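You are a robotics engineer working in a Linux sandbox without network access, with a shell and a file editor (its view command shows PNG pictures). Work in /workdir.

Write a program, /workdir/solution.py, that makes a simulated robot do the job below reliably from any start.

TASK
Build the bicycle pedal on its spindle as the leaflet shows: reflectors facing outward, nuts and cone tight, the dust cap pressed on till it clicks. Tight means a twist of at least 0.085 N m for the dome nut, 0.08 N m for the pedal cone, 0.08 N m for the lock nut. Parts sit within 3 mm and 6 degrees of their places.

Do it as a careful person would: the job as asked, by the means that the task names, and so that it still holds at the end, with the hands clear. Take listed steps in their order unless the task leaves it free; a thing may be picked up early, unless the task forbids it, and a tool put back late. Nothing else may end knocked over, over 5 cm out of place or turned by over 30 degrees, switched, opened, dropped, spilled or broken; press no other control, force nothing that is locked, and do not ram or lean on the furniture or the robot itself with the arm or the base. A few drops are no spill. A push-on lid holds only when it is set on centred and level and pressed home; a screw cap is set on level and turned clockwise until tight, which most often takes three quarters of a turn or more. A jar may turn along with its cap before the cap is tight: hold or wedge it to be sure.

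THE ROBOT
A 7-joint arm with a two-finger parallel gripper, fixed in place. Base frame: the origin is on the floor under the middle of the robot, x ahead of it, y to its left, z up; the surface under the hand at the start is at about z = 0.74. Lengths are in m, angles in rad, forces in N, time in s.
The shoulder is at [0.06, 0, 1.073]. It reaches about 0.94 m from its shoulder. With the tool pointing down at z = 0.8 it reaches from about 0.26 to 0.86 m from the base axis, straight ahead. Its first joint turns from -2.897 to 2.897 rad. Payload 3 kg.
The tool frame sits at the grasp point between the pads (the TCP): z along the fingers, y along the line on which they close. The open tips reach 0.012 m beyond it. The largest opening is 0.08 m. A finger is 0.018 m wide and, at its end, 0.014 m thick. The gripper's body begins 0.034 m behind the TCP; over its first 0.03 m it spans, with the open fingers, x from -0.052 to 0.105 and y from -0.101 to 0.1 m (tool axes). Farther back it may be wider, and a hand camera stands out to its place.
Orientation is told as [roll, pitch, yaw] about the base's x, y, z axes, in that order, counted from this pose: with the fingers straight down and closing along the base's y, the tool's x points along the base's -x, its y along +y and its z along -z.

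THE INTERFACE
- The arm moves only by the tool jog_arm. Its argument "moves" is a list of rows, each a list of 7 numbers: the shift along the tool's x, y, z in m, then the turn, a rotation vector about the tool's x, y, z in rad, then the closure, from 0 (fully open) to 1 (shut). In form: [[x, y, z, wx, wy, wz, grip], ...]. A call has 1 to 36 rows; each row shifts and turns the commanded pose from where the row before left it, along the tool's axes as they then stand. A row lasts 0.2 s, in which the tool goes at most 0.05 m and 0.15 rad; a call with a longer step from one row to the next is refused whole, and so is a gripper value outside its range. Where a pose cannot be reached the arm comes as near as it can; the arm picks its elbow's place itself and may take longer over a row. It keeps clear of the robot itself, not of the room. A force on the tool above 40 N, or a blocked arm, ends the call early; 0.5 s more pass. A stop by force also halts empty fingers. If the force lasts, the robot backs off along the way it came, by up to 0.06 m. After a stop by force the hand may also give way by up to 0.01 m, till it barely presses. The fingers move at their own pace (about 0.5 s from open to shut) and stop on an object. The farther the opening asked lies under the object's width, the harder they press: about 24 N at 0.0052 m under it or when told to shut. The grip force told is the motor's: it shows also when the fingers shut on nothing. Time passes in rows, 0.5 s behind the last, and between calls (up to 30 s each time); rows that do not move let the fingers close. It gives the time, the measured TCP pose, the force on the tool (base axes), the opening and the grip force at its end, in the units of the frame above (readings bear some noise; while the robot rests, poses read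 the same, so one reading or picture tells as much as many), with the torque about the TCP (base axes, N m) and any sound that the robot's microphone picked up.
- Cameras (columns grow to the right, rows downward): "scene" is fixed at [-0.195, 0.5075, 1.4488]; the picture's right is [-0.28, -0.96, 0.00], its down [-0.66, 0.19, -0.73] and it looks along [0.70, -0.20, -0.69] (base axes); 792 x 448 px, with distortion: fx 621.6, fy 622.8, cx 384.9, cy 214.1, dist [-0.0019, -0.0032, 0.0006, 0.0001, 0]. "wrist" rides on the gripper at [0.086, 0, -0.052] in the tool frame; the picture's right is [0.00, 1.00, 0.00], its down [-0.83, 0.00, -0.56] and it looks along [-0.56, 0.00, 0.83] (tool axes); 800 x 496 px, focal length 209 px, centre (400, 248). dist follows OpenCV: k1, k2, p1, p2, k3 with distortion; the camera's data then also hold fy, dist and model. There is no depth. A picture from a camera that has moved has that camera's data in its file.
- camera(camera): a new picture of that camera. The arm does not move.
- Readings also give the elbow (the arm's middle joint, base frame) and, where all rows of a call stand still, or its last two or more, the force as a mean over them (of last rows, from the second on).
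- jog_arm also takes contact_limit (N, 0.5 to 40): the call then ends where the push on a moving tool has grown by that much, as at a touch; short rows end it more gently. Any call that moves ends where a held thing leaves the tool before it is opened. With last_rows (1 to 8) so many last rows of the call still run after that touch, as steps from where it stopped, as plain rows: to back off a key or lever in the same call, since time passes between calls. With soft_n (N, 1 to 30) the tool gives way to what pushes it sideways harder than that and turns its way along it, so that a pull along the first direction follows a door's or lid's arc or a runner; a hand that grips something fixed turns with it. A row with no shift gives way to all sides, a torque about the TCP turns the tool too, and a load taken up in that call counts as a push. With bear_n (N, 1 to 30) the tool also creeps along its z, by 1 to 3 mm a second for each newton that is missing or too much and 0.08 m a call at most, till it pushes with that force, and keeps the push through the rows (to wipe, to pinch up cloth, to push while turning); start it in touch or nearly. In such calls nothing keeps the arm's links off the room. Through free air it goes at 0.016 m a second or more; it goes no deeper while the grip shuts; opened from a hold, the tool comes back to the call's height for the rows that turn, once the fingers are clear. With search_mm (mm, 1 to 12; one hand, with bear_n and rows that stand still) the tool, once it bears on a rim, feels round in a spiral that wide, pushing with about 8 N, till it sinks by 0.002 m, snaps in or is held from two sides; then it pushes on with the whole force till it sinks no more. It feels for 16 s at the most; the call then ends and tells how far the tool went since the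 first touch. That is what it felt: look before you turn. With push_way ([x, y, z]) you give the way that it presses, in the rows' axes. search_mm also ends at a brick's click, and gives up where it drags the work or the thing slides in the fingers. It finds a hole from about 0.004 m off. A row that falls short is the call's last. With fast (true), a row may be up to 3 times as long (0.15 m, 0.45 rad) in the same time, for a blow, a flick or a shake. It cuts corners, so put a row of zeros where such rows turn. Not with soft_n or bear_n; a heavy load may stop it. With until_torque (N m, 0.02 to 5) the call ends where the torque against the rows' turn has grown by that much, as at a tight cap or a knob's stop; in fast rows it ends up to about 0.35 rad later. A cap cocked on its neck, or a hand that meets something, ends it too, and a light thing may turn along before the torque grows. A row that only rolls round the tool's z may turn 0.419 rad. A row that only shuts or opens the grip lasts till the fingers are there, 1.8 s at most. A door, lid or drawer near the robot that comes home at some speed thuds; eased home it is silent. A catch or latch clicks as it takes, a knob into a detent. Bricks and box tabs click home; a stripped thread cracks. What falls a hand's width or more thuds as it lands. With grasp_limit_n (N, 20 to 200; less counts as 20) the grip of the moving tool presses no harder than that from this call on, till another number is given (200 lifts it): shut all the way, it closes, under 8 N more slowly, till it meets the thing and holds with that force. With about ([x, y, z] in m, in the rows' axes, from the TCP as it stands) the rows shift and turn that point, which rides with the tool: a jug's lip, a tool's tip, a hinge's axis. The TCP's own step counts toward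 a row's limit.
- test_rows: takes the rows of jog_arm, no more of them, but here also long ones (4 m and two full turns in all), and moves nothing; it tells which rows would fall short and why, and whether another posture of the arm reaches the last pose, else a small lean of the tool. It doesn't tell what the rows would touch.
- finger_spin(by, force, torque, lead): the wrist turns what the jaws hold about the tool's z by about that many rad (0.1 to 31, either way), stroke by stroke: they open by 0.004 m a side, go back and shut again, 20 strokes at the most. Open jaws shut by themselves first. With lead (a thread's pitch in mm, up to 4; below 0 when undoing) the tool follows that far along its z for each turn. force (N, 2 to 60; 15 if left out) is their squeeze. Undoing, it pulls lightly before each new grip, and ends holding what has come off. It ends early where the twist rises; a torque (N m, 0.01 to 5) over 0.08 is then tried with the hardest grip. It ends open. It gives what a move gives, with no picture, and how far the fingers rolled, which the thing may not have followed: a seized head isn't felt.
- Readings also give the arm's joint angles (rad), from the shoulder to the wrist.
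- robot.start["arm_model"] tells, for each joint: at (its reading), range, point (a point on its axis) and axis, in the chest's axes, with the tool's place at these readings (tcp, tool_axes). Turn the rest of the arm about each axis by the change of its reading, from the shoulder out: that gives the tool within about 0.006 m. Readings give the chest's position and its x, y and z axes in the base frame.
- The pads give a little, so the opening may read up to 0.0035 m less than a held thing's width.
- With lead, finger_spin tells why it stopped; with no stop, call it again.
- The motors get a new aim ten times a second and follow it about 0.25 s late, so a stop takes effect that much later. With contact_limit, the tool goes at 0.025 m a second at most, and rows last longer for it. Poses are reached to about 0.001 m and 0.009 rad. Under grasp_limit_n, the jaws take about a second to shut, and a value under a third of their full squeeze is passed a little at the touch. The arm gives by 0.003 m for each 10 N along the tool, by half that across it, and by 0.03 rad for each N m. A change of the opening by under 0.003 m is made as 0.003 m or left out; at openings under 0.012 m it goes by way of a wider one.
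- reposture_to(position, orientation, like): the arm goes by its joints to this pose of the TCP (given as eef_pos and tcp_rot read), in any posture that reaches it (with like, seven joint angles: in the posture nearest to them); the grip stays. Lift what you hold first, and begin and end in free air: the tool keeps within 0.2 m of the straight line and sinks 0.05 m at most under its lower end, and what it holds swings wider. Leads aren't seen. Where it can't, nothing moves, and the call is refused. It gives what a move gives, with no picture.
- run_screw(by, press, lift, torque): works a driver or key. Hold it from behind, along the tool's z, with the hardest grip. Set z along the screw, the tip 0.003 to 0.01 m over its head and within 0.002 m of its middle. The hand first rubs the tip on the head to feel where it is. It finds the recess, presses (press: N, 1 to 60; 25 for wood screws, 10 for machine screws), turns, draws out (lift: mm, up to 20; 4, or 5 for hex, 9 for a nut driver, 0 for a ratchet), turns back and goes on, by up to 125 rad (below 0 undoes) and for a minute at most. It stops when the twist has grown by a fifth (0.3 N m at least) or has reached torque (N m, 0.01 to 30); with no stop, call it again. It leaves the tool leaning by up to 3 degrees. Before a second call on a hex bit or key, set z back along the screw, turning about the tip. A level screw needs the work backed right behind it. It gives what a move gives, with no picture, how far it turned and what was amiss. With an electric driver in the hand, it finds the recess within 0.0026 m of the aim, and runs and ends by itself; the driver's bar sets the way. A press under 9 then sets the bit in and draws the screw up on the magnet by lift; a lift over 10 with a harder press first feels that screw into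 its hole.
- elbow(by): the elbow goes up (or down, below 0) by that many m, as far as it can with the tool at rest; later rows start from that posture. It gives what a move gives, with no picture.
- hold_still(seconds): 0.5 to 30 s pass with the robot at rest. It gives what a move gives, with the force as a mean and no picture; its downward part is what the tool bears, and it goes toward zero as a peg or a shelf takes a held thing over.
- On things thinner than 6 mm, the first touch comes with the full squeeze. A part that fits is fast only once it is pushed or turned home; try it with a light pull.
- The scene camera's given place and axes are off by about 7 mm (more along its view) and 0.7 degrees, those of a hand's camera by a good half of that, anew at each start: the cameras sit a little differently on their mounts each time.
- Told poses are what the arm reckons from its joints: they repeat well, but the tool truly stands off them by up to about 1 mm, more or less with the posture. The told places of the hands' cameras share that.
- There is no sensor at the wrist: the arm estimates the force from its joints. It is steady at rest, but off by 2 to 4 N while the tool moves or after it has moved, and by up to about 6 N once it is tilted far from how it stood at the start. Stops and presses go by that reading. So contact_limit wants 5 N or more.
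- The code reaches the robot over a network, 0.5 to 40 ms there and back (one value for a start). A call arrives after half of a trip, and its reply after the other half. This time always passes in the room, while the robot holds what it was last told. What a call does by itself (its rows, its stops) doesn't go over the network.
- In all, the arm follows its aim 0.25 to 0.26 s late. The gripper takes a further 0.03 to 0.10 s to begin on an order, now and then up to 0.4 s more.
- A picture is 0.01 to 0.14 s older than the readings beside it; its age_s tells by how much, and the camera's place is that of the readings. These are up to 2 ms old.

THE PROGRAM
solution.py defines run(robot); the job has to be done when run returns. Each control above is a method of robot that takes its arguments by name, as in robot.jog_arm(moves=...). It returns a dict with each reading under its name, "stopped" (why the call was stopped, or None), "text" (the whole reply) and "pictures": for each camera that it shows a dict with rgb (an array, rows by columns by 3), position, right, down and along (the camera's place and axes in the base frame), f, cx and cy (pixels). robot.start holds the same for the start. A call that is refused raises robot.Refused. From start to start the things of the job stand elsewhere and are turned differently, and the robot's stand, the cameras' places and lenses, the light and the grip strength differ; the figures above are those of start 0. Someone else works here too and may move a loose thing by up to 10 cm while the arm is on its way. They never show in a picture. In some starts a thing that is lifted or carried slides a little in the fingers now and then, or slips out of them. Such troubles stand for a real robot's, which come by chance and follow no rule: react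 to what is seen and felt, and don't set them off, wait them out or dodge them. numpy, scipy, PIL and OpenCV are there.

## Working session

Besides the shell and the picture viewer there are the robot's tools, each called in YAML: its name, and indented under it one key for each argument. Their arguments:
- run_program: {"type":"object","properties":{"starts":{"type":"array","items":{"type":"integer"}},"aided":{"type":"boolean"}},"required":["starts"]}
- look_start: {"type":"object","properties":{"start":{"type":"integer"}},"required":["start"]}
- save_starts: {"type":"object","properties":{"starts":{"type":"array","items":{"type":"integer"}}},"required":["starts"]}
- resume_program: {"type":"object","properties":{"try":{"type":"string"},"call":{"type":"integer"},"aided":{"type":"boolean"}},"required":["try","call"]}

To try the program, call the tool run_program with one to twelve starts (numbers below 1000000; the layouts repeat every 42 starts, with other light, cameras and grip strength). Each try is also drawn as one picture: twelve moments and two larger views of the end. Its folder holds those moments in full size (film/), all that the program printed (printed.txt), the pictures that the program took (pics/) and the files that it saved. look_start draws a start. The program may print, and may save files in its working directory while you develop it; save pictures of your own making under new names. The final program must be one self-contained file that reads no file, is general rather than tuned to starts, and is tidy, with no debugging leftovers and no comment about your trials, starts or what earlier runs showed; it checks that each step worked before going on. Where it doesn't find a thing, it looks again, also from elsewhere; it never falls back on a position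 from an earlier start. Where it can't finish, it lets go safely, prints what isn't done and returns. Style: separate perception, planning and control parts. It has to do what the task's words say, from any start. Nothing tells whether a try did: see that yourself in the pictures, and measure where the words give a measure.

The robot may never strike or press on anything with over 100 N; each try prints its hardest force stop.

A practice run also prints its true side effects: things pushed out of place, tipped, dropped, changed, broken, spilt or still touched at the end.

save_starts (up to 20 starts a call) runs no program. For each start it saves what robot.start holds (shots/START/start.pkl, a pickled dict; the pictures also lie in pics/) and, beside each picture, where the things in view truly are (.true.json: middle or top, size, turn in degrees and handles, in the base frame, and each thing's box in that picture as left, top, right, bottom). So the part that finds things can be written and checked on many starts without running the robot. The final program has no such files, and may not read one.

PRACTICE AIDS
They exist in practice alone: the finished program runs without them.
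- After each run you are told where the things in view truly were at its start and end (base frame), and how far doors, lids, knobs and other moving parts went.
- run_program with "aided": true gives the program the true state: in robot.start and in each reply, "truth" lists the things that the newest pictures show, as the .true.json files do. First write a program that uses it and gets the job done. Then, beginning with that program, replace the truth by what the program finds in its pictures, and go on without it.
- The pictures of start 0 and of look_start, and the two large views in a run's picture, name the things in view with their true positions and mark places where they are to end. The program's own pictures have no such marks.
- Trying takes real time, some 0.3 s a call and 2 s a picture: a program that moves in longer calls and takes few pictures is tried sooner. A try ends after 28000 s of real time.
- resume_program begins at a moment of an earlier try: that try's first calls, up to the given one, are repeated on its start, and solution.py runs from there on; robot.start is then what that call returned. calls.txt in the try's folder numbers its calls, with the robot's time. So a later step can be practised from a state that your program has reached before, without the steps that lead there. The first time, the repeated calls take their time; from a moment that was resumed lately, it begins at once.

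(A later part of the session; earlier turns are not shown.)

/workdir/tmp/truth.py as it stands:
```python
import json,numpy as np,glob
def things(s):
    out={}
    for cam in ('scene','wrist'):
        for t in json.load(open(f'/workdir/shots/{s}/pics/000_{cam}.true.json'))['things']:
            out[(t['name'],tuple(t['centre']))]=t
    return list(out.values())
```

```bash
cd /workdir; cat src/g_job.py dev.py
```

```text
# ======================================================================================
# The leaflet's steps
# ======================================================================================

STROKE = pi / 3
ALONG = (0, pi)
FRAME_Z, TREAD_Z, PLATE_Z = 38.5, 3.1, 71.0


@dataclass
class Step:
    name: str
    kind: Kind
    seat: np.ndarray        # where the part belongs, counted from its carrier
    carrier: Part           # the part that takes it; None for the stand
    entry: float            # how far over its seat the part first meets the spindle, a rod or the slot
    stop: float             # how far over its seat it is let go, or meets its thread
    headings: tuple = ()    # for a part that is round or a nut: those of the hand that keep clear of the rest
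    pitch: float = 0.0      # of its thread
    twist: float = 0.0      # N m to which it is tightened
    part: Part = None
    attempts: int = 0
    fast: bool = False      # the nut has been tightened, or the cap pressed home


class Assembly:
    """Builds the pedal."""

    def __init__(self, shop):
        self.shop, self.arm = shop, shop.arm
        self.frame = next(part for part in shop.parts if part.kind is FRAME_KIND)
        self.done, self.current = [], None

    def steps(self):
        frame, turning = self.frame, tuple(heading + STROKE / 2 for heading in ALONG)
        sides = turn(), turn(z=pi)
        yield Step("lower ball race", RACE_KIND, shift(z=36.5), None, 106.5, 75.5, ALL_ROUND)
        yield Step("frame", FRAME_KIND, shift(z=FRAME_Z), None, 104.5, 0)
        for side in sides:
            yield Step("tread", TREAD_KIND, side @ shift(ROD_X, 0, TREAD_Z), frame, 80, 0)
        for tread in [step.part for step in self.done if step.kind is TREAD_KIND]:
            yield Step("reflector", REFLECTOR_KIND, shift(9.7, 0, 8), tread, 60, 19)
        yield Step("end plate", PLATE_KIND, shift(z=PLATE_Z), frame, 33.5, 0)
        for side in sides:
            yield Step("dome nut", DOME_KIND, side @ shift(ROD_X, 0, PLATE_Z + 4), frame, 8, 5.5, turning, 0.8, 0.1)
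        yield Step("upper ball race", RACE_KIND, shift(z=117.8), None, 25.2, 5, (-0.4, 0, 0.4, pi - 0.4, pi, pi + 0.4))
        yield Step("cone", CONE_KIND, shift(z=123.1), None, 20, 4.5, turning, 1.0, 0.12)
        yield Step("lock nut", LOCK_NUT_KIND, shift(z=133.1), None, 10, 7, ALL_ROUND, 1.0, 0.15)
        yield Step("dust cap", CAP_KIND, shift(z=75.4), frame, 35, 3.5, ALL_ROUND)

    def seat_of(self, step):
        return (self.shop.stand if step.carrier is None else step.carrier.pose) @ step.seat

    def best_seat(self, step, hold):
        """Of the equivalent poses of a part in its seat, the one that suits the arm best with this hold; and its cost."""
        seat, options = self.seat_of(step), []
        if step.headings:
            spins = np.array(step.headings) - heading_of(inv(hold))
        else:
            spins = np.arange(0, 2 * pi - 0.01, step.kind.period)
        for spin in spins:
            tool = seat @ turn(z=spin) @ inv(hold)
            tools = [tool, tool @ turn(z=STROKE)] if step.pitch else [tool]
            if all(reachable(tool, 0) for tool in tools):
                options.append((max(map(twist_cost, tools)), seat @ turn(z=spin)))
        return min(options, key=lambda option: option[0], default=(np.inf, None))[::-1]

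    # ---- Checking ----

    def inspect(self, count=2):
        """Views of the pedal from that many sides. The frame has some play, and what it carries goes with it."""
        shop, tools = self.shop, []
        hang = max([0] + [carry(hold, shape.skeleton)[:, 2].max() for shape, hold in shop.load()])
        for heading in np.arange(12) * pi / 6:
            tool = drawn_in(shop.stand @ tool_pose((0, 0, max(172, 160 + hang)), heading) @ shift(x=-15))
            if reachable(tool) and heading % pi > 0.1 and (count > 2 or heading % (pi / 2) > 0.1):
                tools.append(tool)
        tools.sort(key=twist_of)
        now = twist_of(self.arm.aim)
        spans = [tools[first:first + 3 * count - 2:3] for first in range(len(tools))]
        spans = [span for span in spans if len(span) == max(map(len, spans))]
        chosen = min((way for span in spans for way in (span, span[::-1])), key=lambda way: abs(twist_of(way[0]) - now))
        views = [shop.look_from(tool) for tool in chosen]
        for top in [step for step in self.done if step.kind in (FRAME_KIND, PLATE_KIND)][-1:]:
            over = top.seat if top.carrier else np.eye(4)
            pose = fit_pose(top.kind.shape, self.frame.pose @ over, views, FRAME_PLAY, FINE, shop.screens(top.part))
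            self.carry_along(self.frame, pose @ inv(over))
            note(' frame', ps(inv(self.shop.stand) @ self.frame.pose))  #D
        for step in self.done:
            if step.kind is TREAD_KIND:
                self.measure(step, views)
        return views

    def carry_along(self, part, pose):
        """Gives a part on the pedal a new pose, and those that it carries with it."""
        for step in self.done:
            if step.carrier is part:
                self.carry_along(step.part, pose @ inv(part.pose) @ step.part.pose)
        part.pose = pose

    def measure(self, step, views):
        """Takes the pose of a part on the pedal anew. Returns whether it is seen there."""
        part, seat = step.part, self.seat_of(step)
        pose, score = fit_seated(part.kind, seat, views, self.shop.screens(part))
        note(' seen', step.name, ps(inv(seat) @ pose), '%.2f' % score)  #D
        if score > SEATED:
            self.carry_along(part, pose)
        return score > SEATED

    def offset(self, step):
        return inv(self.seat_of(step)) @ step.part.pose

    def review(self, step):
        """Looks at the pedal. Returns whether the step's part is on it; if it should be but is not, it is lost."""
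        shop, part = self.shop, step.part
        views = self.inspect(3 if step.kind in (FRAME_KIND, TREAD_KIND) else 2)
        if shop.held is part or norm((part.pose - shop.stand)[:2, 3]) > 50:
            return False
        part.lost = not (self.measure(step, views) or self.measure(step, self.inspect(4)))
        return not part.lost

    def is_home(self, step):
        """Pictures tell heights only roughly, so a part that stays where it is when worked on is given more leeway."""
        offset = self.offset(step)
        if (step.pitch or step.kind is CAP_KIND) and not step.fast:
            return False
        return norm(offset[:3, 3]) < min(1.1 + 0.5 * step.attempts, 2.8) and tilt_of(offset) < 0.07

    def askew(self, step):
        return abs(yaw_of(self.offset(step)))

    # ---- Fitting ----

    def line_up(self, goal):
        """Brings the held part to a pose, always by the same short way so that the joints' play repeats."""
        arm, hold = self.arm, self.shop.hold
        tool = goal @ inv(hold)
        run_in = carry(turn(z=bearing_of(goal[:3, 3])), [0, 2, 4])
        for _ in range(4):
            arm.move(shift(*run_in) @ tool, tool, tool, sync=False)
            miss = (goal - arm.measured @ hold)[:2, 3]
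            if norm(miss) < 0.2:
                break
            tool = shift(*miss) @ tool
        note('  line', miss.round(2))  #D
        return tool

    def lower(self, tool, seat, step):
        """Lowers the held part till its stop or till it sticks, slowly where it may; returns how far over its seat."""
        left = (self.arm.measured @ self.shop.hold - seat)[2, 3]
        while True:
            levels = [left]
            while levels[-1] > step.stop - 1:
                delicate = levels[-1] > step.entry - 5 or levels[-1] < step.stop + 9
                levels.append(levels[-1] - (1.2 if delicate else 3.5))
            self.arm.move(*(shift(z=level) @ tool for level in (*levels[1:-1], step.stop - 1)), contact_limit=7)
            before, left = left, (self.arm.measured @ self.shop.hold - seat)[2, 3]
            note('  lowered to', (self.arm.measured @ self.shop.hold - seat)[:3, 3].round(2), self.arm.force, bool(self.arm.reading['stopped']))  #D
            if left < step.stop + 1.2 or before - left < 1.2:
                return left

    def insert(self, step):
        """Threads the held part on as far as its stop; where it sticks, it is lifted a little and tried aside."""
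        shop = self.shop
        seat, left = self.best_seat(step, shop.hold)[0], step.entry
        if seat is None:
            shop.put_down()
            raise Setback(f"the {step.name} cannot be fitted as it was held")
        shop.travel(shift(z=step.entry + 10) @ seat @ inv(shop.hold))
        shop.check_hold()
        tag(step.name + ' hover')  #D
        for hop in hops(step.kind):
            rise = left + 1.5
            tool = shift(z=-rise) @ self.line_up(shift(z=rise) @ seat @ hop)
            if self.lower(tool, seat, step) > step.stop + 1.2:
                shop.check_hold()
            left = (self.arm.measured @ shop.hold - seat)[2, 3]
            if left < step.stop + 1.2:
                return
        raise Setback(f"the {step.name} sticks {left:.0f} mm over its seat")

    def fit(self, step):
        """Puts the held part on the pedal and lets go of it; a nut is screwed down, and the cap pressed on."""
        step.fast = False
        self.insert(step)
        if step.kind is CAP_KIND:
            step.fast = self.arm.press(shift(z=-step.stop) @ self.arm.aim, 28)
        if step.pitch:
            self.arm.roll(STROKE)
        self.shop.release(8)
        if step.pitch:
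            self.screw_down(step, step.stop)

    def hand_at(self, step, place):
        """A pose of the hand, fingers down, with the TCP at a place that is counted from the step's seat."""
        return self.best_seat(step, inv(tool_pose(place, 0)))[0] @ tool_pose(place, 0)

    def approach(self, tool, gap):
        """Lowers the hand, opened that wide, to a pose on the pedal."""
        self.shop.rise(TABLE_Z + 172)
        self.arm.jaws(gap)
        self.shop.travel(shift(z=max(20, TABLE_Z + 172 - tool[2, 3])) @ tool)

    def screw_down(self, step, rise):
        """Runs a nut down from that far over its seat, the last turns with an eye on the twist, and tightens it."""
        arm, start = self.arm, self.hand_at(step, (0, 0, TIP + 2.3))
        arm.go(start)
        arm.strokes(round((rise / step.pitch - 1.7) * 2 * pi / STROKE), STROKE, start)
        stroke = partial(arm.spin, start, by=STROKE, lead=step.pitch)
        for _ in range(20):
            if stroke(torque=step.twist):
                stroke(torque=1.4 * step.twist)
                step.fast = stroke(torque=step.twist)
            if step.fast or arm.gap < step.kind.width + 3:
                return

    def square_up(self, step):
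        """Takes a tread by its outer end and turns it into line. The frame goes along first, as far as its pegs let it."""
        error = yaw_of(self.offset(step))
        play = wrap(yaw_of(self.frame.pose) - yaw_of(self.shop.stand), pi) + np.sign(error) * 0.04
        goal = self.frame.pose @ turn(z=-play) @ step.seat
        grip = min((tool_pose((16, 0, 61.5), heading) for heading in ALONG),
                   key=lambda grip: (not reachable(goal @ grip, 0), twist_cost(goal @ grip)))
        start = self.seat_of(step) @ turn(z=error) @ grip
        self.approach(start, 44)
        self.arm.reach_down(start)
        self.arm.jaws(0)
        self.arm.move(goal @ grip, goal @ grip, sweep=0.03, sync=False)
        self.arm.jaws(36)

    def mend(self, step):
        """Works on a part that is on the pedal, but not home."""
        shop, kind = self.shop, step.kind
        rise = self.offset(step)[2, 3]
        note(' MEND', step.name, '%.1f' % rise)  #D
        if step.pitch:
            start = self.hand_at(step, (0, 0, TIP + 2.3))
            self.approach(start, kind.width + 8)
            self.arm.reach_down(start)
            self.screw_down(step, min(rise, step.stop))
        elif kind in (CAP_KIND, REFLECTOR_KIND):
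            top = self.hand_at(step, (4 * (kind is REFLECTOR_KIND), 0, kind.shape.skeleton[:, 2].max() + TIP))
            self.approach(shift(z=rise) @ top, 0)
            self.arm.go(shift(z=rise + 8) @ top)
            self.arm.press(top, 36 if kind is CAP_KIND else 6)
            step.fast = True
        else:
            tool = step.part.pose @ inv(self.seat_of(step)) @ self.hand_at(step, (0, 0, kind.grip_height))
            self.approach(tool, kind.width + 12)
            shop.grip(step.part, Grasp(tool, kind.width))
            self.fit(step)

    def attempt(self, step):
        """Takes a step up from whatever state the last attempt has left, and checks the outcome."""
        shop = self.shop
        step.attempts += 1
        on_pedal = step.attempts > 1 and self.review(step)
        if not (on_pedal and self.is_home(step)):
            if on_pedal:
                self.mend(step)
            else:
                if shop.held is not step.part:
                    shop.fetch(step.part, lambda hold: self.best_seat(step, hold)[1])
                self.fit(step)
            shop.rise(TABLE_Z + 172)
            if not (self.review(step) and self.is_home(step)):
                raise Setback(f"the {step.name} is not in its place")

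    def straighten(self, tolerance):
        """The treads can turn on their rods while the other parts are fitted."""
        for _ in range(4):
            worst = max((step for step in self.done if step.kind is TREAD_KIND), key=self.askew, default=None)
            if worst is None or self.askew(worst) < tolerance:
                return
            note(' SQUARE %.1f' % np.degrees(self.askew(worst)))  #D
            self.square_up(worst)
            self.inspect()

    def build(self):
        shop = self.shop
        for step in self.steps():
            note('STEP', step.name)  #D
            self.current = step
            shop.persist(partial(self.straighten, 0.04 if step.kind is CAP_KIND else 0.15))
            step.part = min((part for part in shop.parts if part.kind is step.kind and not part.fitted),
                            key=lambda part: (part.lost, norm(part.pose[:2, 3])))
            shop.persist(lambda: self.attempt(step))
            step.part.fitted = True
            self.done.append(step)


def run(robot):
    robot = Spy(robot)  #D
    shop = Workshop(Arm(robot))
    robot.arm = shop.arm  #D
    assembly = None
    try:
        shop.persist(shop.survey, 3)
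        shop.clear_the_way()
        assembly = Assembly(shop)
        assembly.build()
        print("The pedal is built.")
    except Unfinished as reason:
        print(f"Not finished, as {reason}.", f"Stopped at: {assembly.current.name}." if assembly else "Nothing is fitted.")
    finally:  #D
        dump()  #D
    shop.withdraw()

# ---- development helpers ----
import pickle,time
T0=time.time()
SHOTS=[]; LOG=open('log.txt','w')
class Spy:
    def __init__(s,robot): s.r=robot; s.start=robot.start; s.Refused=robot.Refused; s.last=robot.start; s.n=0
    def __getattr__(s,name):
        def call(**kw):
            d=getattr(s.r,name)(**kw); s.n+=1
            if name=='camera':
                p=dict(d['pictures'][kw['camera']]); p['tag']=str(s.n); p['cam']=kw['camera']; p['read']={k:v for k,v in s.last.items() if k not in('pictures','truth')}; p['truth']=d.get('truth'); p['mount']=s.arm.mount; del p['rgb']; SHOTS.append(p)
                LOG.write('%d camera %s shot %d\n'%(s.n,kw['camera'],len(SHOTS)-1))
            else:
                if 'eef_pos' in d: s.last=d
                LOG.write('%d r%.0f %s %s %s\n'%(s.n,time.time()-T0,name,{k:(len(v) if k=='moves' else v) for k,v in kw.items()},brief(d)))
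            LOG.flush(); return d
        return call
def brief(d):
    if 'eef_pos' not in d: return d['text']
    x={k:v for k,v in d.items() if k not in ('stopped','text','time','eef_pos','tcp_rot','wrist_force','moment','finger_gap','grasp_force','joint angles','elbow',"joints allow a turn about the tool's z of",'chest position','chest axes','pictures','truth','mean force','arm_model')}
    return 't%.0f %s %s F%s M%s g%.1f/%.0f %s'%(d['time'],np.round(np.array(d['eef_pos'])*1000,1),d['tcp_rot'],d['wrist_force'],d['moment'],d['finger_gap']*1000,d['grasp_force'],'q%.2f '%d['joint angles'][2]+str(x).replace('; the commanded pose now lies on the row\'s line, as far along as the tool got','').replace('the force on the tool changed by as much as was asked','touch') if x else 'q%.2f'%d['joint angles'][2])
def dump(): pickle.dump(SHOTS,open('shots.pkl','wb'))
def tag(t): SHOTS[-1]['tag']=t
def ps(T): return '(%.2f %.2f %.2f yaw %.1f tilt %.1f %.1f)'%(*T[:3,3],np.degrees(yaw_of(T)),np.degrees(T[0,2]),np.degrees(T[1,2]))

def note(*a): LOG.write('# '+' '.join(map(str,a))+'\n'); LOG.flush()
D=np.radians
cv2.setNumThreads(1)
```

```bash
cd /workdir; cat tmp/lib.py tmp/lib2.py tmp/d4.py tmp/ed.py; cat tmp/exp_drop.py; ls tmp/*.pkl | head -80; ls runs | tail -30
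```

```text
import sys,pickle,glob
sys.path.insert(0,'/workdir'); sys.path.insert(0,'/workdir/tmp')
NOTES=[]
def note(*a): NOTES.append(' '.join(map(str,a)))
def tag(t): pass
for f in sorted(glob.glob('/workdir/src/*.py')): exec(open(f).read())
from mont import mont
from truth import things
D=np.radians
def start(s): return pickle.load(open(f'/workdir/shots/{s}/start.pkl','rb'))
def tool_of(r): return make_pose(Rotation.from_euler("xyz", r["tcp_rot"]).as_matrix() @ POINTING_DOWN[:3, :3], 1000*np.array(r['eef_pos']))
def ps(T): return '(%.2f %.2f %.2f yaw %.1f tilt %.1f %.1f)'%(*T[:3,3],np.degrees(yaw_of(T)),np.degrees(T[0,2]),np.degrees(T[1,2]))
MOUNT8=CAMERA_MOUNT@shift(.71,-.55,4.26)@turn(0,-.00113,-.0017)
def rundir(run): return sorted(glob.glob('/workdir/runs/'+run+'*'),key=len)[0]
class Shot(dict):
    def __missing__(s,k):
        if k!='rgb': raise KeyError(k)
        return cv2.imread(s['file'])[...,::-1].copy()
def shots(run):
    d=rundir(run); S=[Shot(p) for p in pickle.load(open(d+'/shots.pkl','rb'))]
    F=sorted(glob.glob(d+'/pics/*_wrist.png'),key=lambda f:int(f.split('/')[-1].split('_')[0]))
    for p,f in zip(S,F[len(F)-len(S):]): p['file']=f
    return S
def view(p,mount=None): return View(p,p.get('mount',MOUNT8) if mount is None else mount,1000*p['read']['finger_gap'])
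def overlay(v,items,sc=3,pad=25,box=None,label='',rot=True,occl=()):
    im=cv2.resize((255*(v.image[...,::-1]/255)**.75).astype(np.uint8),None,fx=sc,fy=sc,interpolation=cv2.INTER_CUBIC); allp=[]
    for sh,P in items:
        _,px,_=v.model_edges(sh,P,occl); allp.append(px)
        for q in (px+.5)*sc: cv2.circle(im,(int(q[0]),int(q[1])),1,(0,0,255),-1)
    allp=np.concatenate(allp)
    if box is None:
        if len(allp)==0: return np.zeros((20,20,3),np.uint8)
        box=np.r_[allp.min(0)-pad,allp.max(0)+pad].clip(0).astype(int)
    x0,y0,x1,y1=np.array(box)*sc; im=im[y0:y1,x0:x1]
    im=cv2.rotate(im,cv2.ROTATE_180) if rot else im.copy(); cv2.putText(im,label,(4,16),0,.55,(0,255,255),2); return im
import re
KINDS={k.name:k for k in (*LOOSE_KINDS,RACE_KIND,PLATE_KIND,REFLECTOR_KIND)}
def unps(t):
    x,y,z,yaw,a,b=map(float,re.findall(r'-?\d+\.\d+',t)[:6]); a,b=D(a),D(b); n=np.array([a,b,np.sqrt(max(0,1-a*a-b*b))])
    X=np.array([np.cos(D(yaw)),np.sin(D(yaw)),0]); X[2]=-(X@n)/max(n[2],1e-3); X/=norm(X)
    return make_pose(np.c_[X,np.cross(n,X),n],(x,y,z))
def picks(run):
    """(kind, pose on table, index of gripped shot, index of flight shot, confirm shots)"""
    out=[]; cur=None; conf=[]
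    for l in open(rundir(run)+'/log.txt'):
        m=re.search(r'camera wrist shot (\d+)',l)
        if m: shot=int(m[1])
        m=re.match(r'#  confirm (.*?) (\(.*\))',l)
        if m: kind,pose=KINDS[m[1]],unps(m[2]); conf=conf[-1:]+[shot]
        if 'at rest' in l: cur=[kind,pose,shot,None,conf]; out.append(cur)
        if 'in flight' in l and cur and cur[3] is None: cur[3]=shot
    return out
def sheet(ims,c):
    h,w=max(i.shape[0] for i in ims),max(i.shape[1] for i in ims)
    ims=[cv2.copyMakeBorder(i,0,h-i.shape[0],0,w-i.shape[1],0) for i in ims]; ims+=[np.zeros_like(ims[0])]*(-len(ims)%c)
    cv2.imwrite('/workdir/tmp/m1.png',np.vstack([np.hstack(ims[i:i+c]) for i in range(0,len(ims),c)]))
exec(open('/workdir/tmp/lib.py').read())
def world(run):
    L=open(rundir(run)+'/log.txt').read(); S=shots(run)
    stand=unps(re.search(r'# stand (\(.*?\))',L)[1]); m=re.search(r'# tray (\(.*?\)) leaflet (\(.*?\))',L); tray,leaf=unps(m[1]),unps(m[2])
    n=len(re.findall('camera wrist',L[:L.index('# stand')])); mount=S[n]['mount']
    views=[view(p,mount) for p in S[n-10:n]]
    return stand,tray,leaf,views,S
def drops(kinds=None):
    out=[]
    for d in sorted(glob.glob('/workdir/runs/030_*')):
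        run=d.split('/')[-1]
        for l in open(d+'/log.txt'):
            m=re.match(r'# DROP (.*?) shots (\d+) (\d+) from (\[.*?\]) (.*)',l)
            if m and (not kinds or m[1] in kinds):
                t=eval(m[5])
                if t['centre'][2]>.7: out.append((run,KINDS[m[1]],int(m[2]),int(m[3]),t))
    return out
def crop(v,c,r,size=200):
    px=v.project(c[None])[0]; h=max(8,int(r*v.focal[0]/((c-v.eye)@v.camera[:3,2])))
    im=cv2.getRectSubPix(v.image[...,::-1].copy(),(2*h,2*h),tuple(map(float,px)))
    return cv2.rotate(cv2.resize((255*(im/255)**.7).astype(np.uint8),(size,size),interpolation=cv2.INTER_CUBIC),cv2.ROTATE_180)
exec(open("/workdir/tmp/lib2.py").read())
import time
DR=drops(); cv2.setNumThreads(1)
def truth_pose(t,k): 
    c=1000*np.array(t['centre']); return c
@lru_cache(1)
def setting(run):
    stand,tray,leaf,sv,S=world(run); L=open(rundir(run)+'/log.txt').read()
    parts=[(KINDS[m[1]],unps(m[2])) for m in re.finditer(r'# found (.*?) (\(.*?\))',L)]+[(k,tray@p) for k,p in TRAY_PLACES]
    return stand,tray,leaf,sv,S,parts,Evidence(sv,[(k.shape,p) for k,p in parts])
def scene(n):
    run,k,a,b,t=DR[n]; stand,tray,leaf,sv,S,parts,earlier=setting(run)
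    vs=[view(S[i]) for i in range(a+1,b+1)]
    T=[1000*np.array(x['centre']) for i in range(a,b+1) for x in S[i]['truth']]
    still=[(kk.shape,p) for kk,p in parts if any(norm(carry(p,kk.shape.middle)-c)<4 for c in T) and norm(carry(p,kk.shape.middle)-1000*np.array(t['centre']))>4]
    return vs,stand,tray,leaf,still,earlier
def who(p,k,run,b,stand):
    m=carry(p,k.shape.middle); x=min(setting(run)[4][b]['truth'],key=lambda x:norm(1000*np.array(x['centre'])-m)); d=norm(1000*np.array(x['centre'])-m)
    return (x['name'] if d<30 else '')+str(carry(inv(stand),m).round().astype(int))
def test(n):
    run,k,a,b,t=DR[n]; vs,stand,tray,leaf,still,earlier=scene(n); fx=[(STAND,stand),(TRAY,tray)]
    NOTES.clear(); t0=time.time(); c=1000*np.array(t['centre'])
    ev=Evidence(vs,still+[(LEAFLET,leaf)]); seeds=fresh_patches(ev,earlier,k,on_ground(grid(c+[20,-25,0],130,3),fx))[:8]
    R=sorted(stray_sightings(ev,earlier,k,seeds,fx+still),key=lambda r:-r[1])
    near=[r for r in R if norm(carry(r[0],k.shape.middle)-c)<25]; far=[r for r in R if norm(carry(r[0],k.shape.middle)-c)>=25]
    same=[1000*np.array(x['centre']) for x in setting(run)[4][b]['truth'] if x['name']==t['name']]
    false=[r for r in far if all(norm(carry(r[0],k.shape.middle)-q)>25 for q in same)]
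    s='%2d %-9s z%d t%3d | '%(n,k.name,c[2]-740,t['tilt'])
    if near:
        p,m=near[0]; s+='merit %.2f err %.1f tilt %3.0f yaw %4.0f/%4.0f'%(m,norm(carry(p,k.shape.middle)-c),np.degrees(tilt_of(p)),np.degrees(yaw_of(p)),t['yaw'])
    else: s+='MISSED'
    print(s,'| false %.2f %s'%((false[0][1],who(false[0][0],k,run,b,stand)) if false else (0,'')),'%.0fs'%(time.time()-t0),flush=True)
    return near[0][0] if near else None
if __name__=='__main__':
    ns=eval(sys.argv[1]); out={}
    for n in ns:
        out[n]=test(n)
        if len(sys.argv)>2: print('\n'.join(NOTES))
    for n,p in out.items(): pickle.dump(p,open('/workdir/tmp/dp%d.pkl'%n,'wb'))
def sub(f,a,b):
    f='/workdir/src/'+f; s=open(f).read(); assert s.count(a)==1,(f,a,s.count(a)); open(f,'w').write(s.replace(a,b))
def between(f,a,b,new):
    f='/workdir/src/'+f; s=open(f).read(); assert s.count(a)==1,(f,a,s.count(a)); i=s.index(a); j=s.index(b,i) if b else len(s); open(f,'w').write(s[:i]+new+s[j:])

def run(robot):
    robot=Spy(robot); shop=Workshop(Arm(robot)); arm=robot.arm=shop.arm
    try:
        shop.persist(shop.survey,3)
        rng=np.random.default_rng(int(abs(shop.stand[0,3])*7))
        order=sorted(shop.parts,key=lambda p:rng.random()+(not p.kind.tall)*.4)
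        for part in order:
            if part.lost: continue
            def plan():
                for g in fitting_grasps(part.kind,part.pose,shop.room(part)): return g
                for c,g in ranked(leaning_grasps(part.kind,part.pose),lambda g:shop.room(part).cost(g.tool,g.width),10): return g
                raise NoGrasp('no grasp')
            try:
                shop.pick(part,plan)
                hang=max(TIP,carry(shop.hold,part.kind.shape.skeleton)[:,2].max())
                p=shop.stand[:3,3]+[rng.uniform(-20,20),rng.uniform(-20,20),150+hang]
                goal=drawn_in(tool_pose(p,bearing_of(p)+rng.uniform(-1,2)))
                rows,poses=arm.rows_to(route(arm.aim,goal,arm.gap,shop.obstacles(),shop.load())+[goal]*3,40,.14)
                k=int(rng.integers(2,len(rows))); first=max(0,k-30)
                if first: arm.reading=arm.call('jog_arm',moves=rows[:first])
                arm.closure=1-(arm.gap+12)/OPEN; rows=rows[first:k+3]
                for r in rows[k-first:]: r[6]=arm.closure
                arm.reading=arm.call('jog_arm',moves=rows); arm.aim=arm.measured; shop.held=None; part.lost=True; part.place=None
                at=arm.aim[:3,3].copy(); shop.rise(TABLE_Z+230); arm.jaws(60)
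                arm.call('hold_still',seconds=2)
                shop.look_from(lookout(at)); tag('above')
                key={'cone':'cone','dust cap':'cap','frame':'frame','ball race':'race'}.get(part.kind.name,part.kind.name)
                known=[carry(q.pose,q.kind.shape.middle) for q in shop.parts if not q.lost and q.kind is part.kind]+[c for kk,c in DROPPED if kk is part.kind]
                T=[t for t in SHOTS[-1]['truth'] if key in t['name'] and all(norm(1000*np.array(t['centre'])-c)>8 for c in known)]
                if not T: note('DROP',part.kind.name,'not seen',at.round()); continue
                t=min(T,key=lambda t:norm(1000*np.array(t['centre'])-at)); c=1000*np.array(t['centre']); DROPPED.append((part.kind,c))
                n0=len(SHOTS)
                for tool in viewpoints(c,(0,1.6,pi),shop.obstacles()): shop.look_from(tool); tag('close')
                note('DROP',part.kind.name,'shots',n0-1,len(SHOTS)-1,'from',at.round(),t)
            except Setback as e:
                note('SETBACK',part.kind.name,e); shop.draw_back()
                if shop.held: shop.release()
        around = carry(upright(*shop.stand[:3, 3], yaw_of(shop.leaflet)),[[0, -170, 0], [-220, -170, 0], [-220, 40, 0], [220, 40, 0], [220, -170, 0]])
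        for tw,pl in ((.3,around),(2.4,around[::-1])):
            for p in pl:
                for tool in viewpoints(p,(tw,),shop.obstacles()): shop.look_from(tool); tag('around')
    finally: dump()
DROPPED=[]
tmp/cal.pkl
tmp/dp0.pkl
tmp/dp1.pkl
tmp/dp10.pkl
tmp/dp11.pkl
tmp/dp12.pkl
tmp/dp13.pkl
tmp/dp14.pkl
tmp/dp15.pkl
tmp/dp16.pkl
tmp/dp17.pkl
tmp/dp18.pkl
tmp/dp19.pkl
tmp/dp2.pkl
tmp/dp20.pkl
tmp/dp21.pkl
tmp/dp22.pkl
tmp/dp23.pkl
tmp/dp24.pkl
tmp/dp25.pkl
tmp/dp26.pkl
tmp/dp27.pkl
tmp/dp28.pkl
tmp/dp29.pkl
tmp/dp3.pkl
tmp/dp30.pkl
tmp/dp31.pkl
tmp/dp32.pkl
tmp/dp33.pkl
tmp/dp34.pkl
tmp/dp35.pkl
tmp/dp36.pkl
tmp/dp37.pkl
tmp/dp38.pkl
tmp/dp39.pkl
tmp/dp4.pkl
tmp/dp40.pkl
tmp/dp41.pkl
tmp/dp42.pkl
tmp/dp43.pkl
tmp/dp44.pkl
tmp/dp45.pkl
tmp/dp46.pkl
tmp/dp47.pkl
tmp/dp48.pkl
tmp/dp49.pkl
tmp/dp5.pkl
tmp/dp50.pkl
tmp/dp51.pkl
tmp/dp52.pkl
tmp/dp53.pkl
tmp/dp54.pkl
tmp/dp55.pkl
tmp/dp56.pkl
tmp/dp57.pkl
tmp/dp58.pkl
tmp/dp59.pkl
tmp/dp6.pkl
tmp/dp7.pkl
tmp/dp8.pkl
tmp/dp9.pkl
tmp/worlds.pkl
tmp/worlds42.pkl
027_start8
029_start0
029_start1
029_start12
029_start27
029_start3
029_start4
029_start5
029_start6
029_start7
029_start9
030_start13
030_start14
030_start15
030_start17
030_start18
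030_start3
031_start10
031_start11
031_start16
031_start2
031_start23
031_start27
031_start36
031_start37
031_start5
031_start8
032_start10
032_start16
032_start23
```

```bash
cd /workdir; for d in runs/029_* runs/031_* runs/032_*; do echo -n "$(basename $d):$(sed -n '1,/STEP/p' $d/log.txt | grep -c '^# found') "; done; echo; grep -h "^#  tray" runs/029_*/log.txt runs/031_*/log.txt runs/032_*/log.txt | cut -d')' -f2 | sort | uniq -c | awk '{printf "%s; ", $0}' | tr -s ' ' | cut -c1-1500; echo; grep "^#" runs/031_start5/log.txt | grep -v "line\|lowered\|spin\|seen\|frame (\|edges\|at rest\|in flight\|orange" | cut -c1-150 | head -50
```

```text
029_start0:8 029_start1:8 029_start12:8 029_start27:8 029_start3:8 029_start4:8 029_start5:8 029_start6:8 029_start7:9 029_start9:8 031_start10:8 031_start11:9 031_start16:8 031_start2:8 031_start23:8 031_start27:8 031_start36:8 031_start37:8 031_start5:8 031_start8:8 032_start10:9 032_start16:8 032_start23:8 
 4 ball race False 0.00; 1 ball race False 0.58; 1 ball race False 0.62; 1 ball race False 0.63; 1 ball race False 0.65; 3 ball race False 0.66; 1 ball race False 0.67; 1 ball race False 0.68; 1 ball race False 0.69; 3 ball race False 0.70; 1 ball race False 0.71; 1 ball race False 0.72; 1 ball race False 0.75; 1 ball race False 0.77; 1 ball race False 0.82; 1 ball race False 0.83; 1 end plate False 0.00; 1 end plate False 0.62; 2 end plate False 0.72; 1 end plate False 0.73; 1 end plate False 0.81; 1 end plate False 0.82; 2 end plate False 0.83; 1 end plate False 0.84; 1 end plate False 0.85; 1 end plate False 0.86; 1 end plate False 0.87; 2 end plate False 0.90; 1 end plate False 0.92; 4 reflector False 0.00; 1 reflector False 0.59; 1 reflector False 0.61; 1 reflector False 0.63; 1 reflector False 0.64; 1 reflector False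 0.66; 1 reflector False 0.68; 1 reflector False 0.70; 1 reflector False 0.71; 1 reflector False 0.72; 3 reflector False 0.74; 1 reflector False 0.75; 1 reflector False 0.79; 1 reflector False 0.82; 

#   elbow -63 -> -29 [-0.6  0.1 -0.2]
# stand (217.70 572.13 740.00 yaw 135.0 tilt -0.0 -0.0) cal 0.59 [2.6 0.5 0.3]
# tray (330.57 469.19 739.99 yaw -53.5 tilt 0.0 -0.0) leaflet (378.12 713.38 740.00 yaw -37.4 tilt 0.0 -0.0)
# found dome nut (315.78 377.45 740.00 yaw 0.0 tilt -0.0 0.0) 1.56
# found lock nut (416.07 578.66 740.00 yaw 44.5 tilt 0.0 0.0) 1.51
# found dome nut (209.24 689.94 740.00 yaw -0.0 tilt 0.0 -0.0) 1.49
# found tread (184.42 729.23 739.98 yaw 30.3 tilt -0.0 -0.0) 1.32
# found cone (45.06 582.41 739.99 yaw -0.0 tilt -0.0 0.0) 1.19
# found tread (346.91 629.66 739.99 yaw -85.4 tilt -0.0 -0.0) 1.17
# found dust cap (30.32 762.20 740.00 yaw 0.0 tilt -0.0 0.0) 1.11
#  took frame gap 23.9 lean 0 twist 20 hold (-0.01 -0.13 -72.48 yaw -44.9 tilt 0.8 0.1)
# STEP lower ball race
#  confirm ball race (386.80 395.83 759.99 yaw -53.5 tilt 0.0 -0.0) moved 0.9 0.58
#  confirm ball race (386.79 395.58 759.99 yaw -53.5 tilt 0.0 -0.0) moved 0.2 0.59
#  took ball race gap 16.7 lean -0 twist 46 hold (0.04 -0.16 -12.18 yaw -150.1 tilt 0.3 -0.2)
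# STEP frame
#  took frame gap 23.2 lean -0 twist 0 hold (0.69 0.59 -80.02 yaw -15.4 tilt 0.4 -0.5)
# STEP tread
#  confirm tread (346.89 629.54 739.99 yaw -84.4 tilt -0.0 -0.0) moved 0.1 0.72
#  confirm tread (346.97 629.49 739.98 yaw -84.5 tilt -0.0 -0.0) moved 0.1 0.68
#  took tread gap 22.9 lean -0 twist 30 hold (-1.90 0.24 -60.33 yaw -176.8 tilt 0.1 -0.1)
#  confirm tread (-81.74 679.38 740.00 yaw -18.0 tilt 0.0 -0.0) moved 0.6 0.78
#  confirm tread (-81.53 679.30 739.98 yaw -18.1 tilt 0.0 -0.0) moved 0.2 0.71
#  took tread gap 22.9 lean -0 twist 60 hold (-0.57 0.33 -59.65 yaw -179.3 tilt -0.0 0.4)
#  confirm tread (-81.54 680.18 740.00 yaw -47.9 tilt -0.0 -0.0) moved 2.2 0.78
#  confirm tread (-81.64 680.21 739.99 yaw -48.0 tilt 0.0 -0.0) moved 0.1 0.72
#  took tread gap 22.9 lean -0 twist 30 hold (-0.33 0.01 -60.11 yaw -176.2 tilt -0.1 0.2)
#  confirm tread (-81.75 681.58 740.00 yaw -47.6 tilt -0.0 -0.0) moved 1.7 0.78
#  confirm tread (-81.60 681.41 739.98 yaw -47.7 tilt 0.0 -0.0) moved 0.2 0.71
#  took tread gap 22.9 lean 0 twist 31 hold (0.41 0.48 -60.33 yaw -177.0 tilt -0.5 -0.2)
#   elbow -69 -> -47 [0.1 0.4 0.1]
# SETBACK the tread does not come to rest upright [-82. 672. 860.]
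#  confirm tread (-81.21 670.66 740.00 yaw 12.0 tilt -0.0 -0.0) moved 0.8 0.79
#  confirm tread (-81.03 670.73 739.99 yaw 11.9 tilt -0.0 -0.0) moved 0.2 0.79
#  took tread gap 22.3 lean 0 twist -90 hold (0.14 -0.10 -69.29 yaw 1.5 tilt 0.1 -0.0)
# STEP tread
#  confirm tread (184.60 729.56 739.97 yaw 30.1 tilt 0.0 -0.0) moved 0.4 0.80
#  confirm tread (184.65 729.64 739.96 yaw 30.2 tilt 0.0 -0.0) moved 0.1 0.76
#  took tread gap 22.0 lean -0 twist 130 hold (0.91 -0.07 -70.22 yaw -177.0 tilt -0.4 0.1)
# STEP reflector
#  confirm reflector (390.37 496.70 749.98 yaw -52.9 tilt -0.2 0.2) moved 0.4 0.70
#  confirm reflector (390.41 496.70 749.98 yaw -52.7 tilt -0.4 0.3) moved 0.0 0.68
#  took reflector gap 15.2 lean 0 twist -109 hold (-1.38 -0.04 -59.66 yaw -2.2 tilt 0.5 0.0)
# STEP reflector
#   elbow 62 -> 33 [-0.1 -0.2  0.4]
#  confirm reflector (362.65 534.62 749.99 yaw 126.6 tilt -0.0 -0.1) moved 0.6 0.74
#  confirm reflector (362.44 534.77 749.98 yaw 126.8 tilt 0.1 -0.3) moved 0.3 0.75
#  took reflector gap 15.2 lean -0 twist -114 hold (-0.96 -0.66 -59.08 yaw 178.3 tilt 0.3 0.5)
# STEP end plate
#  confirm end plate (330.71 468.74 761.99 yaw -53.5 tilt 0.0 -0.0) moved 0.5 0.74
```

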